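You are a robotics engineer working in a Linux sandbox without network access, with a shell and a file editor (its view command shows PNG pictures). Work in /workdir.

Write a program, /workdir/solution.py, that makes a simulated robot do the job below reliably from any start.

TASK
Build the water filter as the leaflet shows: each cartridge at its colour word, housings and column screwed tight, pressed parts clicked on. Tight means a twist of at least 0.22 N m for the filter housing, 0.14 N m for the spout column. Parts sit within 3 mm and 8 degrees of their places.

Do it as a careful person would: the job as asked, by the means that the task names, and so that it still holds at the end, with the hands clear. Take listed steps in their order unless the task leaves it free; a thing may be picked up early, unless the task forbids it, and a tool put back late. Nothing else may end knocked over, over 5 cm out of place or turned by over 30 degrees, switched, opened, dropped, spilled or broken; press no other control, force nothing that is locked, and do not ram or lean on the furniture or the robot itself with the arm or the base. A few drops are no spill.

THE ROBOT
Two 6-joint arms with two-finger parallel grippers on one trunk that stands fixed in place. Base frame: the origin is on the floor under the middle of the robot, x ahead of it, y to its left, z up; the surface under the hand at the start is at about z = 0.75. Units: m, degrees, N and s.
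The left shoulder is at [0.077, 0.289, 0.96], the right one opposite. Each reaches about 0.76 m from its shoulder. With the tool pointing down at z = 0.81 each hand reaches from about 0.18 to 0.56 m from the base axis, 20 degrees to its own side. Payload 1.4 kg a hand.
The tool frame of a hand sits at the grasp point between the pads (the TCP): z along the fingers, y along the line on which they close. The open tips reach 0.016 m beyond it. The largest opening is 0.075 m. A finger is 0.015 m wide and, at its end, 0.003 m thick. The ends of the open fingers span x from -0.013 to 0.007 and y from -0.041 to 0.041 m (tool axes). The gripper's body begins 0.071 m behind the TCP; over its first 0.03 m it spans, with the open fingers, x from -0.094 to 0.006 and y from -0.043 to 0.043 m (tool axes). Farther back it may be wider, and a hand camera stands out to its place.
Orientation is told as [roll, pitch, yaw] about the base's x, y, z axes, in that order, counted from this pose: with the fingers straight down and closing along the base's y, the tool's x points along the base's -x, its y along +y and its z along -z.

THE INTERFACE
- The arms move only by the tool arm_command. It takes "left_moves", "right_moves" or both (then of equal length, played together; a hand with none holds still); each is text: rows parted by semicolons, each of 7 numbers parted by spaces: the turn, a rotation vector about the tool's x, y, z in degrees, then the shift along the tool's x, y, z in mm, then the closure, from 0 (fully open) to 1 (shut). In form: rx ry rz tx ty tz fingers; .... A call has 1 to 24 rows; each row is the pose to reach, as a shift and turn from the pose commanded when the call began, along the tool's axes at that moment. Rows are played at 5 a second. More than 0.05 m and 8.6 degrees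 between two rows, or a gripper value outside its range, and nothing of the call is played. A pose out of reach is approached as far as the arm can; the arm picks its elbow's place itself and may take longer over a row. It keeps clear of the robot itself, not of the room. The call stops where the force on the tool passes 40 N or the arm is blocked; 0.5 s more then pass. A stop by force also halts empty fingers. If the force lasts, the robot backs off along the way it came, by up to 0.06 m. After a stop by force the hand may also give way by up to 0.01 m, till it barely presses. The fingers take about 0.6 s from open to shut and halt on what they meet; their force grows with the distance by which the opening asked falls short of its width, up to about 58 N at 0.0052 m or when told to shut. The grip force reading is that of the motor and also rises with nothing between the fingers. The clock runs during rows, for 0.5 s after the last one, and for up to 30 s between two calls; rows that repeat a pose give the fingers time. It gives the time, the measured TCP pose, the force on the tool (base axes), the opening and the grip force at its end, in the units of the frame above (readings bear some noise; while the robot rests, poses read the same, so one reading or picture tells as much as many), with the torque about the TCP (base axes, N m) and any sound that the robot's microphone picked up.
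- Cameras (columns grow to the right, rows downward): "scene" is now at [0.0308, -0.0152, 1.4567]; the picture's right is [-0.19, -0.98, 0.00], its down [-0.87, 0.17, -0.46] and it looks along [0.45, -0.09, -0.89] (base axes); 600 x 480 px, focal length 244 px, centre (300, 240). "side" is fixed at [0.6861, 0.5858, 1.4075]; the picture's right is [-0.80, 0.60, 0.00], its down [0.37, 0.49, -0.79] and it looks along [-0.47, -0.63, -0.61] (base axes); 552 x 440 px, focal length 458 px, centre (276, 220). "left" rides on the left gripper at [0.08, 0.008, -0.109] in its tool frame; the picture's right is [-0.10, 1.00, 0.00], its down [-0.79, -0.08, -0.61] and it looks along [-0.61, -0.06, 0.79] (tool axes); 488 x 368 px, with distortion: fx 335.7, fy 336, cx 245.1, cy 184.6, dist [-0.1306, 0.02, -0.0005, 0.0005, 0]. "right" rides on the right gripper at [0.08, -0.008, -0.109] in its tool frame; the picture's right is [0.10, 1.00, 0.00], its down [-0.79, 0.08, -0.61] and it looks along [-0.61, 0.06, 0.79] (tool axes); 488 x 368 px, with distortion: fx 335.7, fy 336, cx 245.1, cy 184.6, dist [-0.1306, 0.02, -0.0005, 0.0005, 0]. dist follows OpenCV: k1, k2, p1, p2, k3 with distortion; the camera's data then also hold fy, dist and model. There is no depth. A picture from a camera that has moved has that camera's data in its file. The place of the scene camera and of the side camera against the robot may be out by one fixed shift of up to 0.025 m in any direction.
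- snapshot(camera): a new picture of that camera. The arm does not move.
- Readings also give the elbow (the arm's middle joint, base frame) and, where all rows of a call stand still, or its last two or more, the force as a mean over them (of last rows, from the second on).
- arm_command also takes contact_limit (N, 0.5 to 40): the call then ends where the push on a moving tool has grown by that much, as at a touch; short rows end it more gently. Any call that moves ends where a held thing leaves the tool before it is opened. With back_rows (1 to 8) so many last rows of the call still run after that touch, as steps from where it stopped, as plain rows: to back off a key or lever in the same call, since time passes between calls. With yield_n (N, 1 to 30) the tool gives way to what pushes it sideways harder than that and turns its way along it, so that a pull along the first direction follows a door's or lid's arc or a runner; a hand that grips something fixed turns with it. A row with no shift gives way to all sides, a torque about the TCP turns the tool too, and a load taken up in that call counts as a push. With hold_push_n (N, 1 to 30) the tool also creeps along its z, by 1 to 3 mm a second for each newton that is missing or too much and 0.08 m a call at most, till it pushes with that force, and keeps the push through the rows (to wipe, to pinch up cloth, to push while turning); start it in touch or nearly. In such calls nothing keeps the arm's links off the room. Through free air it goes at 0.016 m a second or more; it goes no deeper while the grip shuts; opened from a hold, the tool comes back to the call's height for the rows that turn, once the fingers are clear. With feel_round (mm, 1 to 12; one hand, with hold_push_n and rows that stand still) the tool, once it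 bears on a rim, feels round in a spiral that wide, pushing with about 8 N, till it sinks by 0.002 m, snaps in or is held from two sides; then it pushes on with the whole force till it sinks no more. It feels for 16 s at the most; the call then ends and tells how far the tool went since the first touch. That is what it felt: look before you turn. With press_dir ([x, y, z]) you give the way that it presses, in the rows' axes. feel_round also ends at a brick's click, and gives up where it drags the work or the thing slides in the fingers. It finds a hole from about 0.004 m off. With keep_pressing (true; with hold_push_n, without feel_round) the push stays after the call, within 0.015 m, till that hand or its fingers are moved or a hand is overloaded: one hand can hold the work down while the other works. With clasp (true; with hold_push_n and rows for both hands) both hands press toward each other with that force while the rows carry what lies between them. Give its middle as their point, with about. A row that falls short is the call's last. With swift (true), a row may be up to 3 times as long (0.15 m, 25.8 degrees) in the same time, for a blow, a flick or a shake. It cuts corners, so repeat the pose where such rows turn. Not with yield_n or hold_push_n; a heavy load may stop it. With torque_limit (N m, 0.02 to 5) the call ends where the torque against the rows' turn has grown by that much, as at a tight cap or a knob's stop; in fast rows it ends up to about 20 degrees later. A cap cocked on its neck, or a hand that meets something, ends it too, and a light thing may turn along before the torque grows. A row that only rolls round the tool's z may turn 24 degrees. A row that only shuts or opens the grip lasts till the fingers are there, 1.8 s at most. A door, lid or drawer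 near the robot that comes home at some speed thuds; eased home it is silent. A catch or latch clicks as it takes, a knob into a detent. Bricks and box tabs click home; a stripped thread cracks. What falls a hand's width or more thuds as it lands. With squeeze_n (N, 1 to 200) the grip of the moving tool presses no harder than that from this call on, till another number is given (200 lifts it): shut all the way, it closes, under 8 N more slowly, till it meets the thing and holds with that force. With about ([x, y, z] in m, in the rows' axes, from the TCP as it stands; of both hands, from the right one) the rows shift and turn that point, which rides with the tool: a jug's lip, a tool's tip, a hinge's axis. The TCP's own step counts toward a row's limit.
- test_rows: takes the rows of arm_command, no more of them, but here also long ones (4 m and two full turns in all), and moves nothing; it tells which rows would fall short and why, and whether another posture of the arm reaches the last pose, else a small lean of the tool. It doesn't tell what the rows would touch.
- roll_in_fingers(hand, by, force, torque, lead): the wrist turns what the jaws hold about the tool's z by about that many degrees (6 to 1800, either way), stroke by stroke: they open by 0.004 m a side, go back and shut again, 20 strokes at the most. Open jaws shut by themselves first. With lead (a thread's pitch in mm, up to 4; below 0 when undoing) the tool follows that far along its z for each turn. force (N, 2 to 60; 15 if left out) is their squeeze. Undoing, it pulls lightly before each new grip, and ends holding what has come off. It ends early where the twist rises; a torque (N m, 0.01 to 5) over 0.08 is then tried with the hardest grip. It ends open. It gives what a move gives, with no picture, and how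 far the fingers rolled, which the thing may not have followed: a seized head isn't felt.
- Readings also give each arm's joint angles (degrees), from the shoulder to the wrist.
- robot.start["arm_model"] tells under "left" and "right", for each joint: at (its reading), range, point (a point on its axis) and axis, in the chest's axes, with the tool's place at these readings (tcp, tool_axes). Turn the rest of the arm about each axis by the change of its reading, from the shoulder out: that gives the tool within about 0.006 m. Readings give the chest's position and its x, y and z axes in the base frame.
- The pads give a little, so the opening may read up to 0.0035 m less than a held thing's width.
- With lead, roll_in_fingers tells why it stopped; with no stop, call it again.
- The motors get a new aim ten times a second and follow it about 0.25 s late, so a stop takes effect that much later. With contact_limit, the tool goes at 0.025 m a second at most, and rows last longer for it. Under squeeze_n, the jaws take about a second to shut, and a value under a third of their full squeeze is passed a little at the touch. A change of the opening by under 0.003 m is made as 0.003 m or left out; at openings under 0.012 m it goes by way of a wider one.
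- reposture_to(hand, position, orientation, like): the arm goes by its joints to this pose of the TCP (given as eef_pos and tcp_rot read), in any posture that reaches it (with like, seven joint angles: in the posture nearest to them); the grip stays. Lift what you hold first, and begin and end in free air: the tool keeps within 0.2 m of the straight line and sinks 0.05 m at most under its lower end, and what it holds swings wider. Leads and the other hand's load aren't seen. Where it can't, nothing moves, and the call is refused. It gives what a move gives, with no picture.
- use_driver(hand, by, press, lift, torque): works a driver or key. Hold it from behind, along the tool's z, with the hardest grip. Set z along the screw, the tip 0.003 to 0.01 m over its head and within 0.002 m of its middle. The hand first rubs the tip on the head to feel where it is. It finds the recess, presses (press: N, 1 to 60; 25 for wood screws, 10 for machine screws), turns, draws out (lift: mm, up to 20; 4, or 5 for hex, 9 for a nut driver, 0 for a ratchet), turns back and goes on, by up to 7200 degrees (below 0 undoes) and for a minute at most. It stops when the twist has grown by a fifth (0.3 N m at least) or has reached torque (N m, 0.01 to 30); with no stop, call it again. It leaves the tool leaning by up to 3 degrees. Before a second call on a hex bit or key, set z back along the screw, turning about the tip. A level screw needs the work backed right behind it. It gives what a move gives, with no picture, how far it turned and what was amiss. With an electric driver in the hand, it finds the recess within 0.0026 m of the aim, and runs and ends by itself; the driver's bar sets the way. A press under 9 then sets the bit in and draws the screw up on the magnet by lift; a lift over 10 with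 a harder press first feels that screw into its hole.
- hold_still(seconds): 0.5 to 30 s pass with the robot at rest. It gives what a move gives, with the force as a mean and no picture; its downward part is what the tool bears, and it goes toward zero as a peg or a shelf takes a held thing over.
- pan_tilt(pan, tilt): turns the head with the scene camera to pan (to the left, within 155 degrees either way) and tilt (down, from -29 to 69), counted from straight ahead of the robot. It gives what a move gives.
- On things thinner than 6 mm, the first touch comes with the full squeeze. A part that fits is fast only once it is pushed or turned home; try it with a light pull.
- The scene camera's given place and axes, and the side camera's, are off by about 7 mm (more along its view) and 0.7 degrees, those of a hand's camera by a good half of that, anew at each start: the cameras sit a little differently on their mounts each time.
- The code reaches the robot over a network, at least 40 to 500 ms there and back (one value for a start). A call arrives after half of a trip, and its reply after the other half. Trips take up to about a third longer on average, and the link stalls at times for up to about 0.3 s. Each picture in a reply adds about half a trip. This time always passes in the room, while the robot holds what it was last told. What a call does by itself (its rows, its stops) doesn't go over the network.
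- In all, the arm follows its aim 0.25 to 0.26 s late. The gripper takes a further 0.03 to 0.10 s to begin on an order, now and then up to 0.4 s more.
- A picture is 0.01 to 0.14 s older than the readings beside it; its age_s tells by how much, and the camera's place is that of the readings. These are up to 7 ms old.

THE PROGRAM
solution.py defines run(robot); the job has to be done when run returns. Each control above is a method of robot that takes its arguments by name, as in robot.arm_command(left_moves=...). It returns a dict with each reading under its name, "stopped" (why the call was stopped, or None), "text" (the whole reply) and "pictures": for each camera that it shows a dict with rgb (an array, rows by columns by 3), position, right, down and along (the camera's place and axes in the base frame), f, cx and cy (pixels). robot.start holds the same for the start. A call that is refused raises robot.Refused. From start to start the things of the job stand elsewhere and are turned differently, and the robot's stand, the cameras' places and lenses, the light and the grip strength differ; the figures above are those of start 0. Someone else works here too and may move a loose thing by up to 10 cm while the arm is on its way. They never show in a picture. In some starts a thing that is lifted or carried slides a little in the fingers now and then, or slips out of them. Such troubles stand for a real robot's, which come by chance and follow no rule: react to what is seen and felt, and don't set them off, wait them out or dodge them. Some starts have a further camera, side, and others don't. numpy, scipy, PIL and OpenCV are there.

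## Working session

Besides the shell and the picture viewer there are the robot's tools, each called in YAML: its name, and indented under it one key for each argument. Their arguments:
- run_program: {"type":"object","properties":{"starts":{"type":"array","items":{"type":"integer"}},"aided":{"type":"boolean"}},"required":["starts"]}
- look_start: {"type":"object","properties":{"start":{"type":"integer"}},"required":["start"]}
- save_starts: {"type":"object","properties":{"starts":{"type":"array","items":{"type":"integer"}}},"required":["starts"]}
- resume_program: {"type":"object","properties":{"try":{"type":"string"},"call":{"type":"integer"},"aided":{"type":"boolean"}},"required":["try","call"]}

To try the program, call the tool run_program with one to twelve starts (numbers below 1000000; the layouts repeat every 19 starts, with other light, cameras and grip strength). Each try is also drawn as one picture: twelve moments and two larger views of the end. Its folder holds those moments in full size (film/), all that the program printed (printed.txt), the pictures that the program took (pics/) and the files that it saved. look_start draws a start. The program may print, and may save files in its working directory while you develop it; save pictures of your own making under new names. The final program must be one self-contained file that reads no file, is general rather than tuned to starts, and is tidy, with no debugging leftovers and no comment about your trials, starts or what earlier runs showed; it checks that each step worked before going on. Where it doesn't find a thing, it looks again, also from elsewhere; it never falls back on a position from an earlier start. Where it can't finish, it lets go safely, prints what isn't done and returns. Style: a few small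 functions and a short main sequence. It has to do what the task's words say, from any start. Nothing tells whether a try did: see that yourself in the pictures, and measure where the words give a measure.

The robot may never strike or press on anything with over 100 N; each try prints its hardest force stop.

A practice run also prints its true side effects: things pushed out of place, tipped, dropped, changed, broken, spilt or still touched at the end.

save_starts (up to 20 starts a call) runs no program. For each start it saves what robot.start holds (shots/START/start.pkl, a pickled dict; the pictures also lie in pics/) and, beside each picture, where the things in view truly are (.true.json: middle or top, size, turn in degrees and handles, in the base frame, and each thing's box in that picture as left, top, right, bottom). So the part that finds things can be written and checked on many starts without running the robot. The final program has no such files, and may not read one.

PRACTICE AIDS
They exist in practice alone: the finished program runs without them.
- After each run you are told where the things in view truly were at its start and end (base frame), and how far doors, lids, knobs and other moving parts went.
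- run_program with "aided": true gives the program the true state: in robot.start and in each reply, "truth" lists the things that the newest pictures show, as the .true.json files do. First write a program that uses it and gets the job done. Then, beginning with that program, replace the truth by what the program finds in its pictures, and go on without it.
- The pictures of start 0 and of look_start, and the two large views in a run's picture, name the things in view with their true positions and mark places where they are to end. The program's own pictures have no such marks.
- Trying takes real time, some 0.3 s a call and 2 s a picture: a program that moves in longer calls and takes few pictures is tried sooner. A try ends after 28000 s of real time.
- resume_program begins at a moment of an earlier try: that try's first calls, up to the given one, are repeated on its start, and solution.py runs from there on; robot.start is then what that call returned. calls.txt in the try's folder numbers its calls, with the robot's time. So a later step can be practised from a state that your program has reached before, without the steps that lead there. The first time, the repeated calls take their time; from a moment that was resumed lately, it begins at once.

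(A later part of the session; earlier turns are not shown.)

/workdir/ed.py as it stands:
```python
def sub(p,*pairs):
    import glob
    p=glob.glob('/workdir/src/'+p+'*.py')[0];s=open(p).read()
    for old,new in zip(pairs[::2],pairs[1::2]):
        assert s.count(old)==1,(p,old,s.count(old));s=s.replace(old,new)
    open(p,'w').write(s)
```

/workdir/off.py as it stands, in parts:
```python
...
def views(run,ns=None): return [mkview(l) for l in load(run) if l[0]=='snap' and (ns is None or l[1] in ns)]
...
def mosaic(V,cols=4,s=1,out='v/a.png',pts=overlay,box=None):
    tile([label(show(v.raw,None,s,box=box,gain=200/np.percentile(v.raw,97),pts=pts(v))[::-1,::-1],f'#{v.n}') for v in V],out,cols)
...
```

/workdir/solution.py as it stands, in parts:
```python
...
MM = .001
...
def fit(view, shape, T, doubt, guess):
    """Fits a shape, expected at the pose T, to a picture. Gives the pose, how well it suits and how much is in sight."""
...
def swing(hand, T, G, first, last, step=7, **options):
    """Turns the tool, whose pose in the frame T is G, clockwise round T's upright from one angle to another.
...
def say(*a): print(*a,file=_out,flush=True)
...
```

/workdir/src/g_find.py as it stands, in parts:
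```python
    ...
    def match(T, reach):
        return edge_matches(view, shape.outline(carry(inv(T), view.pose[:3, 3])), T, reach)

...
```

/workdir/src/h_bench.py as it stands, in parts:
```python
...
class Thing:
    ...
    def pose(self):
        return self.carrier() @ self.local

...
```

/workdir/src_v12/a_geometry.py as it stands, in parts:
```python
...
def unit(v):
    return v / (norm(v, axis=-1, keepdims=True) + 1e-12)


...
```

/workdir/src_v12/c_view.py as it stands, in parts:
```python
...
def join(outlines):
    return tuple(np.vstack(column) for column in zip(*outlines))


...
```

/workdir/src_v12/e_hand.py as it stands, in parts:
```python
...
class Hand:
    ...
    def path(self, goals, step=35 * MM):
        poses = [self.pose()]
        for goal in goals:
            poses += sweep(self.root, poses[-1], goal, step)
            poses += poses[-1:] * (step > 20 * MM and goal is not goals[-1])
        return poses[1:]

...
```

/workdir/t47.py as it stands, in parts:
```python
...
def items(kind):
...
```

```bash
cd /workdir && python3 - <<'E'
import re,glob,numpy as np
C=[];Hs=[]
for f in sorted(glob.glob('runs/03[0-9]_*/dev.txt')):
    k=None;seq=[]
    for l in open(f):
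        if l.startswith('MARK'): k=l.split()[5]
        if l.startswith('  strokes'): g=l.split()[1:]
        m=re.match(r'\s+static (\S+) (\S+) (\S+)',l)
        if m: seq.append((float(m[1]),float(m[2]),float(m[3])))
        m=re.match(r'\s+stroke True .*turned (\d+) (\w+)',l)
        if m:
            (C if k=='column' else Hs).append((f[5:17],g,m[1],m[2],np.array(seq)));seq=[]
print('column')
for r in C:
    t=r[4][:,2]
    if len(t)>4 and r[3]=='True': print(r[0][6:],r[1][1],r[1][2],'n',len(t),'base med %.2f max %.2f last %.2f  rise %.2f'%(np.median(t[1:-2]),t[1:-2].max(),t[-1],t[-1]-np.median(t[1:-2])),end=' | ')
print('\nhousing long')
for r in Hs:
    t=r[4]
    if len(t)>=7: print(r[0],' '.join(r[1]),r[2],r[3],' '.join('%d'%round(100*x) for x in t[:,2]),'ang',t[:,1].round().astype(int).tolist())
print(len(Hs),np.percentile([r[4][-1,2] for r in Hs],[5,25,50,75,95]))
E
```

```text
column
art153 p48 y65 n 8 base med 0.19 max 0.27 last 0.48  rise 0.29 | art154 p41 y57 n 8 base med 0.23 max 0.28 last 0.57  rise 0.34 | art157 p34 y124 n 9 base med 0.15 max 0.19 last 0.44  rise 0.29 | art158 p48 y61 n 8 base med 0.22 max 0.26 last 0.54  rise 0.32 | art159 p41 y64 n 8 base med 0.21 max 0.26 last 0.50  rise 0.29 | art162 p48 y69 n 7 base med 0.24 max 0.28 last 0.61  rise 0.36 | art163 p34 y62 n 9 base med 0.23 max 0.29 last 0.60  rise 0.37 | art165 p41 y61 n 11 base med 0.20 max 0.33 last 0.53  rise 0.33 | art167 p41 y67 n 9 base med 0.18 max 0.29 last 0.54  rise 0.36 | art170 p48 y67 n 8 base med 0.17 max 0.30 last 0.43  rise 0.26 | art171 p34 y54 n 9 base med 0.18 max 0.24 last 0.52  rise 0.34 | art182 p34 y62 n 7 base med 0.22 max 0.24 last 0.44  rise 0.22 | art203 p10 y91 n 10 base med 0.24 max 0.29 last 0.42  rise 0.18 | art204 p10 y99 n 7 base med 0.23 max 0.26 last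 0.46  rise 0.23 | art206 p10 y101 n 8 base med 0.27 max 0.29 last 0.60  rise 0.33 | art208 p10 y86 n 9 base med 0.22 max 0.26 last 0.50  rise 0.28 | art211 p10 y87 n 8 base med 0.25 max 0.26 last 0.46  rise 0.21 | art222 p10 y91 n 10 base med 0.24 max 0.27 last 0.55  rise 0.31 | art223 p10 y99 n 8 base med 0.25 max 0.28 last 0.46  rise 0.21 | art225 p10 y102 n 8 base med 0.24 max 0.29 last 0.43  rise 0.19 | art244 p10 y102 n 8 base med 0.24 max 0.28 last 0.52  rise 0.28 | art250 p48 y68 n 9 base med 0.17 max 0.20 last 0.44  rise 0.28 | art251 p41 y62 n 8 base med 0.23 max 0.26 last 0.45  rise 0.22 | art252 p34 y122 n 8 base med 0.22 max 0.25 last 0.56  rise 0.34 | art253 p41 y61 n 8 base med 0.22 max 0.25 last 0.42  rise 0.20 | art254 p48 y74 n 9 base med 0.20 max 0.28 last 0.42  rise 0.22 | art255 p48 y71 n 9 base med 0.26 max 0.30 last 0.66  rise 0.40 | art258 p34 y62 n 9 base med 0.22 max 0.27 last 0.48  rise 0.26 | art262 p27 y57 n 8 base med 0.20 max 0.28 last 0.46  rise 0.26 | art263 p41 y61 n 10 base med 0.19 max 0.36 last 0.50  rise 0.31 | art266 p34 y55 n 8 base med 0.18 max 0.21 last 0.53  rise 0.35 | art267 p48 y65 n 9 base med 0.20 max 0.22 last 0.42  rise 0.22 | art312 p48 y71 n 11 base med 0.18 max 0.33 last 0.52  rise 0.34 | art313 p41 y64 n 9 base med 0.21 max 0.25 last 0.45  rise 0.24 | art314 p48 y69 n 8 base med 0.20 max 0.24 last 0.54  rise 0.34 | art315 p34 y63 n 9 base med 0.18 max 0.22 last 0.52  rise 0.34 | art316 p41 y61 n 8 base med 0.20 max 0.23 last 0.46  rise 0.26 | art317 p41 y61 n 7 base med 0.26 max 0.28 last 0.47  rise 0.21 | art318 p41 y60 n 9 base med 0.22 max 0.25 last 0.49  rise 0.27 | art319 p34 y57 n 8 base med 0.25 max 0.25 last 0.45  rise 0.20 | art320 p41 y61 n 7 base med 0.23 max 0.25 last 0.54  rise 0.31 | art321 p41 y63 n 7 base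 med 0.19 max 0.27 last 0.48  rise 0.29 | art322 p48 y67 n 10 base med 0.20 max 0.25 last 0.45  rise 0.25 | art323 p34 y63 n 9 base med 0.18 max 0.21 last 0.42  rise 0.23 | 
housing long
033_start154 right p41 y89 140 level 118 1136 True 5 8 12 23 32 47 66 ang [1, 3, 5, 6, 8, 9, 11]
033_start165 right p34 y74 120 level 118 1102 True 13 15 29 32 38 47 62 ang [1, 2, 4, 5, 7, 9, 10]
033_start170 right p41 y88 120 level 118 1105 True 11 23 33 47 41 49 62 ang [0, 2, 4, 5, 7, 9, 11]
039_start320 left p48 y39 140 level 118 1115 True 16 19 37 43 46 41 47 52 ang [0, 2, 4, 5, 7, 9, 11, 12]
039_start322 right p41 y89 140 level 118 1106 True 6 10 19 25 36 49 65 ang [1, 3, 4, 6, 7, 9, 10]
105 [0.5   0.54  0.56  0.61  0.668]
```

```bash
cd /workdir && python3 - <<'E'
import re,glob,collections
for f in sorted(glob.glob('runs/0[12][0-9]_*/dev.txt')):
    k=None;o=collections.defaultdict(list)
    for l in open(f):
        if l.startswith('MARK'): k=l.split()[5] if len(l.split())>5 else l
        m=re.match(r'\s+plan (\w+)',l)
        if m: k=m[1]
        m=re.match(r'\s+push (\d+)(.*)',l)
        if m and k in('cap','strainer','limiter','white','black','orange','seal'): o[k].append(m[1]+('!' if 'snap' in l else ''))
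    if o: print(f,{k:' '.join(v[:14]) for k,v in o.items()})
E
grep -n "PRESSED *=" src_v*/j_*.py; ls v | head -30; ls pics | head
```

```text
runs/022_start4/dev.txt {'cap': '3 8 13 18 22 26 30 3 8 13 18 22 26 30'}
src_v10/j_skills.py:202:PRESSED = {'elbow': 21, 'knob': 26, 'spout': 18}
src_v11/j_skills.py:204:PRESSED = {'elbow': 21, 'knob': 26, 'spout': 18}
src_v12/j_skills.py:204:PRESSED = {'elbow': 21, 'knob': 26, 'spout': 18}
src_v2/j_skills.py:131:PRESSED = 'elbow', 'knob', 'spout'
src_v3/j_skills.py:134:PRESSED = {'elbow': 21, 'knob': 26, 'spout': 18}
src_v4/j_skills.py:158:PRESSED = {'elbow': 21, 'knob': 26, 'spout': 18}
src_v5/j_skills.py:158:PRESSED = {'elbow': 21, 'knob': 26, 'spout': 18}
src_v6/j_skills.py:180:PRESSED = {'elbow': 21, 'knob': 26, 'spout': 18}
src_v7/j_skills.py:177:PRESSED = {'elbow': 21, 'knob': 26, 'spout': 18}
src_v8/j_skills.py:192:PRESSED = {'elbow': 21, 'knob': 26, 'spout': 18}
src_v9/j_skills.py:192:PRESSED = {'elbow': 21, 'knob': 26, 'spout': 18}
a.png
a.txt
b.png
b.txt
e.txt
o1.txt
o2.txt
p_new1.txt
p_new2.txt
p_old1.txt
p_old2.txt
s.txt
```

```bash
cd /workdir && grep -n -i -B8 -A14 "push 3 " runs/022_start4/dev.txt | grep -A24 -m1 "plan cap\|fit cap" | cut -c1-150; grep -c . runs/022_start4/dev.txt; python3 - <<'E'
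import glob,cv2,numpy as np
from PIL import Image
import sys
sys.path.insert(0,'/workdir')
from off import *
# find views with most leaflet: use the last spout-pick views
V=[v for v in views('039_start316') if v.side=='right']
print(len(V))
ims=[]
for v in V:
    z=v.pose[:3,2];p=v.pose[:3,3];tgt=np.array([.76,-.36,.83]);d=tgt-p
    ims.append((float(np.dot(unit(d),z))-norm(d)*.8,v.n))
print(sorted(ims)[-6:])
ns=[n for _,n in sorted(ims)[-4:]]
mosaic([v for v in V if v.n in ns],2,1.9,pts=lambda v:[])
E
```

```text
89-    #199 fit cap  q 0.65 seen 1.00 [-0.  -0.1 -0. ] [-3.9 -0.1  0.3] z 753.3
90-    #202 fit cap  q 0.72 seen 1.00 [-0.  -0.1 -0. ] [ 1.2 -0.3 -0.1] z 752.9
91-   at grasp [ 0.1 -0.1 -0.1  0.4 -0.2 -0.3]
92-   width 21.6 of 23.6
93-    #206 fit cap held q 0.48 seen 0.55 [0.2 0.5 0. ] [ 1.5  0.7 -0.6] z 901.4
94-    base True [-0.1  0.6 -0.5]
95-    #206 fit orange ca  q 0.47 seen 0.74 [-0.3 -0.   0. ] [ 1.1 -0.2 -0.8] z 779.2
96-     peck tries 2 miss [-0.2  0.2] depth 8.2
97:    push 3 -2.0  [-0.1, -0.8, 5.3]
98-    push 8 -2.9  [1.3, -0.1, 11.5]
99-    push 13 -3.7  [-0.3, -0.8, 14.2]
100-    push 18 -4.8  [0.5, -0.3, 20.3]
101-    push 22 -7.2  [-1.0, -0.5, 22.9]
102-    push 26 -12.0  [-0.2, 0.6, 28.2]
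103-    push 30 -13.0  [-0.2, 0.0, 33.2]
104-    eased [ 0.1 -0.6 -0.1  1.2  0.1 -1.8]
105-    base True [ 0.  -0.3  0.2]
106-    #221 fit cap  q 0.68 seen 1.00 [-0.4 -0.1 -0. ] [ 0.4 -1.  -1.2] z 878.8
107-MARK 221 t=413 step 8 cap cpu 9
108-  plan cap [306. 256. 753.] 0.5 left direct p27 y-40 p27 y-39 level 4
109-    #224 fit cap  q 0.69 seen 1.00 [-0. -0.  0.] [-2.6  0.6  0.9] z 753.9
110-    #227 fit cap  q 0.65 seen 1.00 [ 0.  -0.1  0. ] [0.8 0.2 0.4] z 753.4
111-   at grasp [ 0.1 -0.1  0.4 -0.7 -1.6 -0. ]
112-   width 21.4 of 23.6
113-    #231 fit cap held q 0.55 seen 0.59 [ 0.3 -2.1  0. ] [ 1.6 -1.5 -1.3] z 898.1
415
68
[(np.float64(0.5645007859702029), 627), (np.float64(0.575018067449469), 533), (np.float64(0.5845722389082013), 536), (np.float64(0.5847608228024381), 530), (np.float64(0.6096710211906228), 25), (np.float64(0.6498680059295893), 27)]
```

View /workdir/v/a.png

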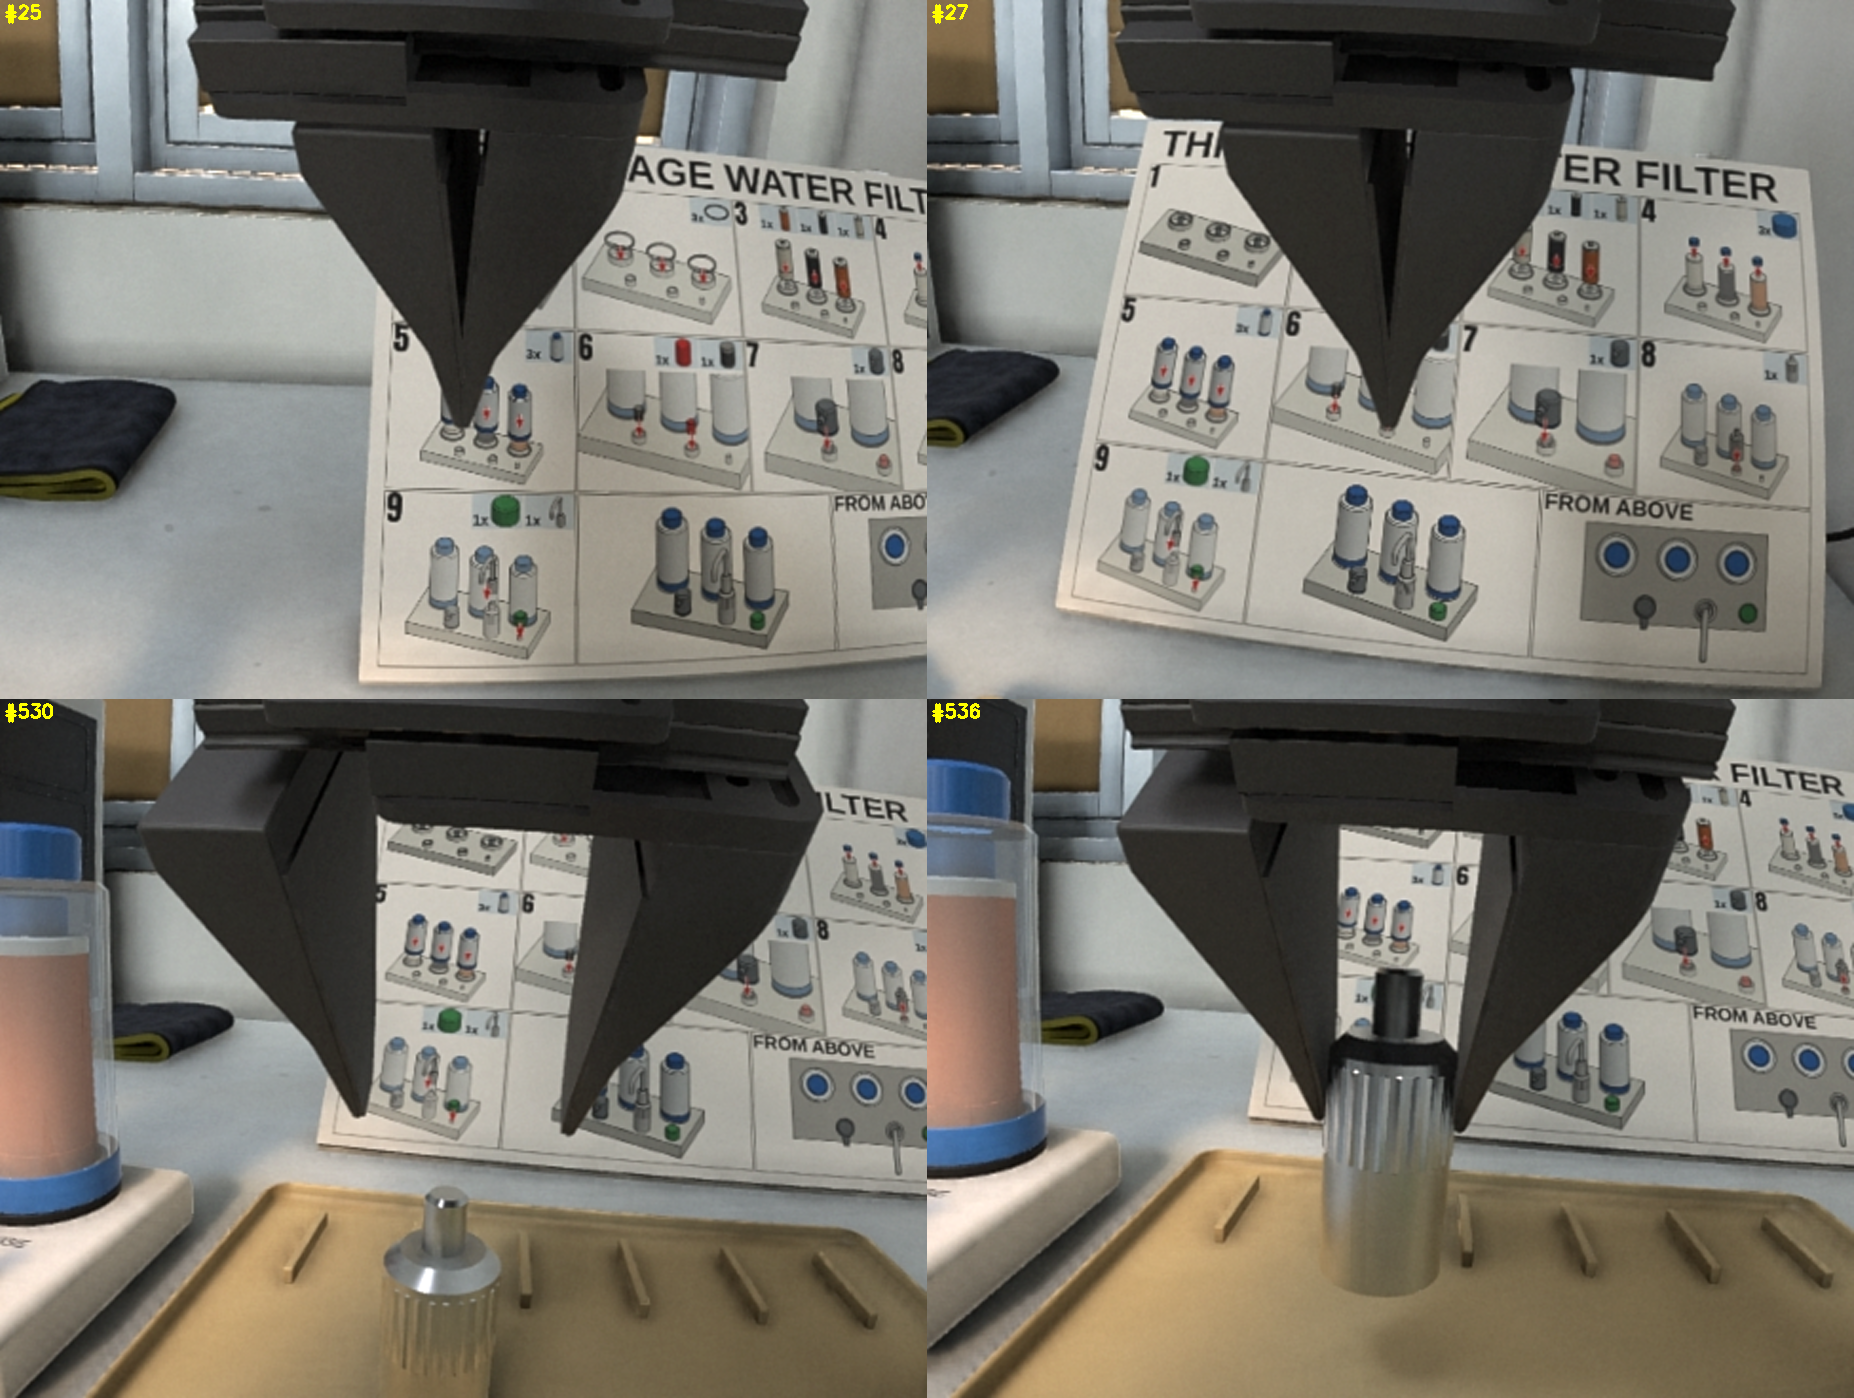

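```bash
cd /workdir && python3 - <<'E'
from ed import sub
sub('j_', '''    """Turns on in small steps till the twist at rest is this high. Gives the angle reached, and whether it is."""
    for aim in np.arange(first + 2, last + 1, 2):
        angle, _ = swing(hand, T, G, aim - 1, aim, rest=2)
        say('      static %.0f %.1f'%(aim-first,angle-first), hand.torque, hand.heard)
        if hand.torque >= torque:
            break
    return angle, hand.torque >= torque
''','''    """Turns on in ever smaller steps till the twist at rest is this high. Gives the angle reached, and whether it is."""
    aim = first
    while True:
        aim += 2 if hand.torque < torque - .15 else 1
        angle, _ = swing(hand, T, G, aim - 1, aim, rest=2)
        say('      static %.0f %.1f'%(aim-first,angle-first), hand.torque, hand.heard)
        if hand.torque >= torque or aim >= last:
            return angle, hand.torque >= torque
''', "'column': (2 * MM, .42)", "'column': (2 * MM, .45)")
sub('k_', '''    """Does a step, and tries again after a mishap."""''', '''    """Does a step, and tries again after a mishap or after a picture that showed too little for a fit."""''',
'''        except Mishap as mishap:
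            say('  MISHAP', mishap)
''','''        except (Mishap, ValueError, IndexError, cv2.error) as mishap:
            say('  MISHAP', mishap, '' if isinstance(mishap, Mishap) else traceback.format_exc())
''')
E
python3 final.py; awk 'length>130{print FILENAME":"FNR": "length}' solution.py | wc -l; cat final.py; sed -n 1,175p solution.py
```

```text
undefined set()
unused global set()
2070 lines; over 130: 22 max 160
22
import glob,re,ast,builtins
text=''.join(open(f).read() for f in sorted(glob.glob('src/[a-z]_*.py')))
out=[l for l in text.split('\n') if not re.match(r'\s*(say\(|fitted\(|mark\(|pre=|if .*: say\()',l)]
text='\n'.join(out)
text=re.sub(r'\n+(# -{20,})',r'\n\n\n\1',text).rstrip('\n')+'\n'
open('solution.py','w').write(text)
tree=ast.parse(text)
loaded={n.id for n in ast.walk(tree) if isinstance(n,ast.Name) and isinstance(n.ctx,ast.Load)}|{n.attr for n in ast.walk(tree) if isinstance(n,ast.Attribute) and isinstance(n.ctx,ast.Load)}
stored={n.id for n in ast.walk(tree) if isinstance(n,ast.Name) and not isinstance(n.ctx,ast.Load)}|{a.arg for a in ast.walk(tree) if isinstance(a,ast.arg)}|{n.name for n in ast.walk(tree) if isinstance(n,(ast.FunctionDef,ast.ClassDef,ast.ExceptHandler))}|{(a.asname or a.name) for a in ast.walk(tree) if isinstance(a,ast.alias)}
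print('undefined',{n.id for n in ast.walk(tree) if isinstance(n,ast.Name)}-stored-set(dir(builtins)))
print('unused global',(stored|{n.attr for n in ast.walk(tree) if isinstance(n,ast.Attribute)})-loaded-{None,'_','run','__init__'})
for f in ast.walk(tree):
    if isinstance(f,ast.FunctionDef):
        ld={n.id for n in ast.walk(f) if isinstance(n,ast.Name) and isinstance(n.ctx,ast.Load)}
        st={n.id for n in ast.walk(f) if isinstance(n,ast.Name) and not isinstance(n.ctx,ast.Load)}|{a.arg for a in ast.walk(f) if isinstance(a,ast.arg)}
        if st-ld-{'_','self'}: print('unused in',f.name,st-ld-{'_','self'})
L=text.split('\n');print(len(L),'lines; over 130:',sum(len(l)>130 for l in L),'max',max(map(len,L)))
"""Builds the three-stage water filter with both arms, guided by the hand cameras."""
import base64
import contextlib
import copy
import functools
import itertools
import zlib
from collections import namedtuple

import cv2
import numpy as np
from numpy import radians as rad
from numpy.linalg import inv, norm
from scipy.spatial.transform import Rotation

MM = .001
UP = np.array([0., 0, 1])
TABLE = .75


# ---------------------------------------------------------------- frames and kinematics

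def turn(axis, angle):
    """Rotation matrix about a coordinate axis."""
    i, j = (axis + 1) % 3, (axis + 2) % 3
    R = np.eye(3)
    R[i, i] = R[j, j] = np.cos(angle)
    R[j, i], R[i, j] = np.sin(angle), -np.sin(angle)
    return R


def frame(R=np.eye(3), p=(0, 0, 0)):
    T = np.eye(4)
    T[:3, :3], T[:3, 3] = R, p
    return T


def flat(x, y, z, yaw=0):
    """An upright frame."""
    return frame(turn(2, yaw), (x, y, z))


def raised(T, height):
    return frame(p=UP * height) @ T


def heading(T):
    return np.arctan2(-T[0, 1], T[1, 1])


def swivelled(T, angle):
    """The pose T, turned about the upright through it."""
    return frame(turn(2, angle) @ T[:3, :3], T[:3, 3])


def twist(x):
    return frame(cv2.Rodrigues(np.array(x[:3], float))[0], x[3:6])


def untwist(T):
    return np.r_[Rotation.from_matrix(T[:3, :3]).as_rotvec(), T[:3, 3]]


def differ(A, B, millimetres, degrees):
    x = untwist(inv(A) @ B)
    return norm(x[3:]) > millimetres * MM or norm(x[:3]) > rad(degrees)


def carry(T, points):
    return np.asarray(points) @ T[:3, :3].T + T[:3, 3]


def unit(v):
    return v / (norm(v, axis=-1, keepdims=True) + 1e-12)


def spread(degrees, millimetres, height=0):
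    """Covariance of a twist from the scatter of its turn, about a point at this height, and of its shift."""
    scatter = np.diag(np.r_[rad(degrees) * np.ones(3), np.multiply(millimetres, MM) * np.ones(3)])
    scatter[3:, :3] = np.cross(UP * height, scatter[:3, :3]).T
    return scatter @ scatter.T


DOWN = np.diag([-1., 1, -1])
UPPER_ARM, FOREARM, WRIST, PALM = .264, np.array([.245, 0, .06]), .074, np.array([.044, 0, .1663])
LOW, HIGH = rad([-140, -85, -62, -85, -84, -114]), rad([140, 115, 82, 85, 84, 114])


def tool(point, pitch=0, yaw=0):
    """Tool pose with the fingers leaning forward from straight down by pitch, toward the heading yaw (degrees)."""
    return frame(turn(2, rad(yaw)) @ turn(1, -rad(pitch)) @ DOWN, point)


def forward(q):
    """Tool pose, seen from the arm's first joint."""
    swing = turn(2, q[0])
    wrist = swing @ turn(1, q[1] + q[2] + q[3])
    R = wrist @ turn(2, q[4]) @ turn(0, q[5]) @ turn(1, np.pi / 2)
    arm = [.02, 0, 0] + turn(1, q[1])[:, 2] * UPPER_ARM + turn(1, q[1] + q[2]) @ FOREARM
    return frame(R, swing @ arm + wrist[:, 0] * WRIST + R @ PALM)


def inverse(T):
    w = T[:3, 3] - T[:3, :3] @ PALM
    swing = np.arctan2(w[1], w[0])
    z = turn(2, -swing) @ T[:3, 2]
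    pitch, yaw = np.arctan2(-z[2], z[0]), np.arcsin(z[1])
    out, up, fore = norm(w[:2]) - .02 - WRIST * np.cos(pitch), w[2] + WRIST * np.sin(pitch), norm(FOREARM)
    bend = np.arccos(np.clip((out ** 2 + up ** 2 - UPPER_ARM ** 2 - fore ** 2) / (2 * UPPER_ARM * fore), -1, 1))
    shoulder = np.arctan2(out, up) - np.arctan2(fore * np.sin(bend), UPPER_ARM + fore * np.cos(bend))
    elbow = bend - np.arctan2(FOREARM[0], FOREARM[2])
    roll = (turn(2, swing) @ turn(1, pitch) @ turn(2, yaw)).T @ T[:3, :3] @ turn(1, -np.pi / 2)
    return np.array([swing, shoulder, elbow, pitch - shoulder - elbow, yaw, np.arctan2(roll[2, 1], roll[1, 1])])


# ---------------------------------------------------------------- clearance

def block(a, b, radius, extra=0):
    """An obstacle: all that lies within the radius of the line from a to b, seen from above, up to the line's top."""
    return [*a[:2], *b[:2], radius, max(a[2], b[2]) + extra]


def clearance(T, balls, blocks):
    """The least gap between balls (x, y, z, radius), given in the frame T, and these obstacles."""
    points, blocks = carry(T, balls[:, :3])[:, None], np.asarray(blocks)
    offset, line = points[..., :2] - blocks[:, :2], blocks[:, 2:4] - blocks[:, :2]
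    offset = offset - line * np.clip((offset * line).sum(2) / ((line ** 2).sum(1) + 1e-9), 0, 1)[..., None]
    aside, over = np.sqrt((offset ** 2).sum(2)) - blocks[:, 4], points[..., 2] - blocks[:, 5]
    gaps = np.where((aside > 0) & (over > 0), np.sqrt(aside ** 2 + over ** 2), np.maximum(aside, over))
    return (gaps - balls[:, 3:]).min()


@functools.cache
def gripper_balls(width):
    """Balls in the tool frame that fill the fingers, the gripper's body, the wrist and the camera."""
    balls = []
    for z in 14.5, 8, 0, -8, -17, -28, -40, -52, -62:
        near, far, r = (np.interp(-z, (-16, 17, 52, 62), row) for row in ((6.5, 9, 12, 12), (-6, -29, -54, -85), (1.5, 3, 9.5, 9.5)))
        balls += [(x, side * (width / MM / 2 + r), z, r) for x in np.linspace(near - r, far + r, 3) for side in (-1, 1)]
    balls += [(x, side * (width / MM / 2 + 8), -61, 9) for x in (-57, -88) for side in (-1, 1)]
    balls += [(x, y, z, 14) for x in (-82, -43, -6) for y in (-34, -12, 12, 34) for z in (-79, -110)]
    balls += [(-44, 0, z, 38) for z in (-140, -175, -210)] + [(x, 0, -120, 8) for x in (20, 40, 60)]
    return np.array(balls + [(90, y, -121, 18) for y in (-8, 8)]) * MM


def wrist_balls(q):
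    """Balls, seen from the arm's first joint, that fill the forearm's end and the motor that juts out from the wrist."""
    wrist = frame(turn(2, q[0]) @ turn(1, q[1] + q[2] + q[3]), carry(forward(q), -PALM))
    return np.c_[carry(wrist, [(-WRIST, 0, 0), (0, 0, .045), (0, 0, .07)]), (.04, .033, .033)]


TRUNK = [block((0, -.4, .861), (0, .4, .861), .163)] + [block((.05, y, .95), (.05, y, .95), .06) for y in (-.3, .3)]


def trunk_gap(T, balls):
    """The least gap between these balls and the trunk's slab, whose underside mirrors its top."""
    x, y, z = carry(T, balls[:, :3]).T
    return clearance(np.eye(4), np.c_[x, y, .833 + abs(z - .833), balls[:, 3]], TRUNK)


def above(G, height):
    """The tool's pose G raised and, near the trunk, brought out from under the slab's edge."""
    return frame(p=(np.clip(.205 - G[0, 3], 0, height), 0, height)) @ G


def behind_trunk(eye, points):
    """Whether the front edge of the trunk's slab hides these points from the eye."""
    edge, way = [.168, 0, .861] - eye, points - eye
    return (edge[0] > 0) & (edge[0] * way[..., 2] < edge[2] * way[..., 0])


# ---------------------------------------------------------------- the base and its print

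DECK = 30 * MM
SOCKETS = [np.array([x, 26, 30]) * MM for x in (-82, 0, 82)]
```

```bash
cd /workdir && ls && wc -l solution.py final_v3.py && awk 'length>130' solution.py | wc -l
```

```text
__pycache__
b.sh
ba.pkl
ba.py
ba2.pkl
ba2.py
blob.py
calls.py
cm.pkl
core0.py
cov.py
cov2.py
cov3.py
dev.py
e1.py
e2.py
e3.py
e4.py
e5.py
ed.py
em.py
em2.py
em3.py
ends.py
exp.py
fi.py
final.py
final_v1.py
final_v2.py
final_v3.py
fr.py
fs.py
held.pkl
k2.py
kfit.py
kin.py
lay.py
mkwords.py
mos.py
off.py
old
p2.py
p3.py
pics
pm.py
pm2.py
prof.py
reach.py
runs
sealcases.pkl
sf.py
sf2.py
shots
sm.sh
solution.py
sp.pkl
spouts.pkl
src
src_v1
src_v10
src_v11
src_v12
src_v2
src_v3
src_v4
src_v5
src_v6
src_v7
src_v8
src_v9
st.py
st.sh
start0
sv.pkl
t1.py
t10.py
t11.py
t12.py
t13.py
t14.py
t15.py
t16.py
t17.py
t18.py
t19.py
t2.py
t20.py
t21.py
t22.py
t23.py
t24.py
t25.py
t26.py
t27.py
t28.py
t29.py
t3.py
t30.py
t31.py
t32.py
t33.py
t34.py
t35.py
t36.py
t37.py
t38.py
t39.py
t4.py
t40.py
t41.py
t42.py
t43.py
t44.py
t45.py
t46.py
t47.py
t48.py
t49.py
t5.py
t50.py
t51.py
t52.py
t53.py
t54.py
t55.py
t56.py
t57.py
t58.py
t59.py
t6.py
t60.py
t61.py
t62.py
t63.py
t64.py
t65.py
t66.py
t67.py
t68.py
t7.py
t70.py
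t71.py
t72.py
t73.py
t74.py
t75.py
t76.py
t77.py
t78.py
t79.py
t8.py
t80.py
t81.py
t82.py
t83.py
t84.py
t85.py
t86.py
t87.py
t88.py
t89.py
t9.py
t90.py
t91.py
tri.py
trunkB.pkl
trunkC.pkl
trunkD.pkl
v
vis.py
x1.py
x2.py
x3.py
x4.py
  2069 solution.py
  2017 final_v3.py
  4086 total
22
```

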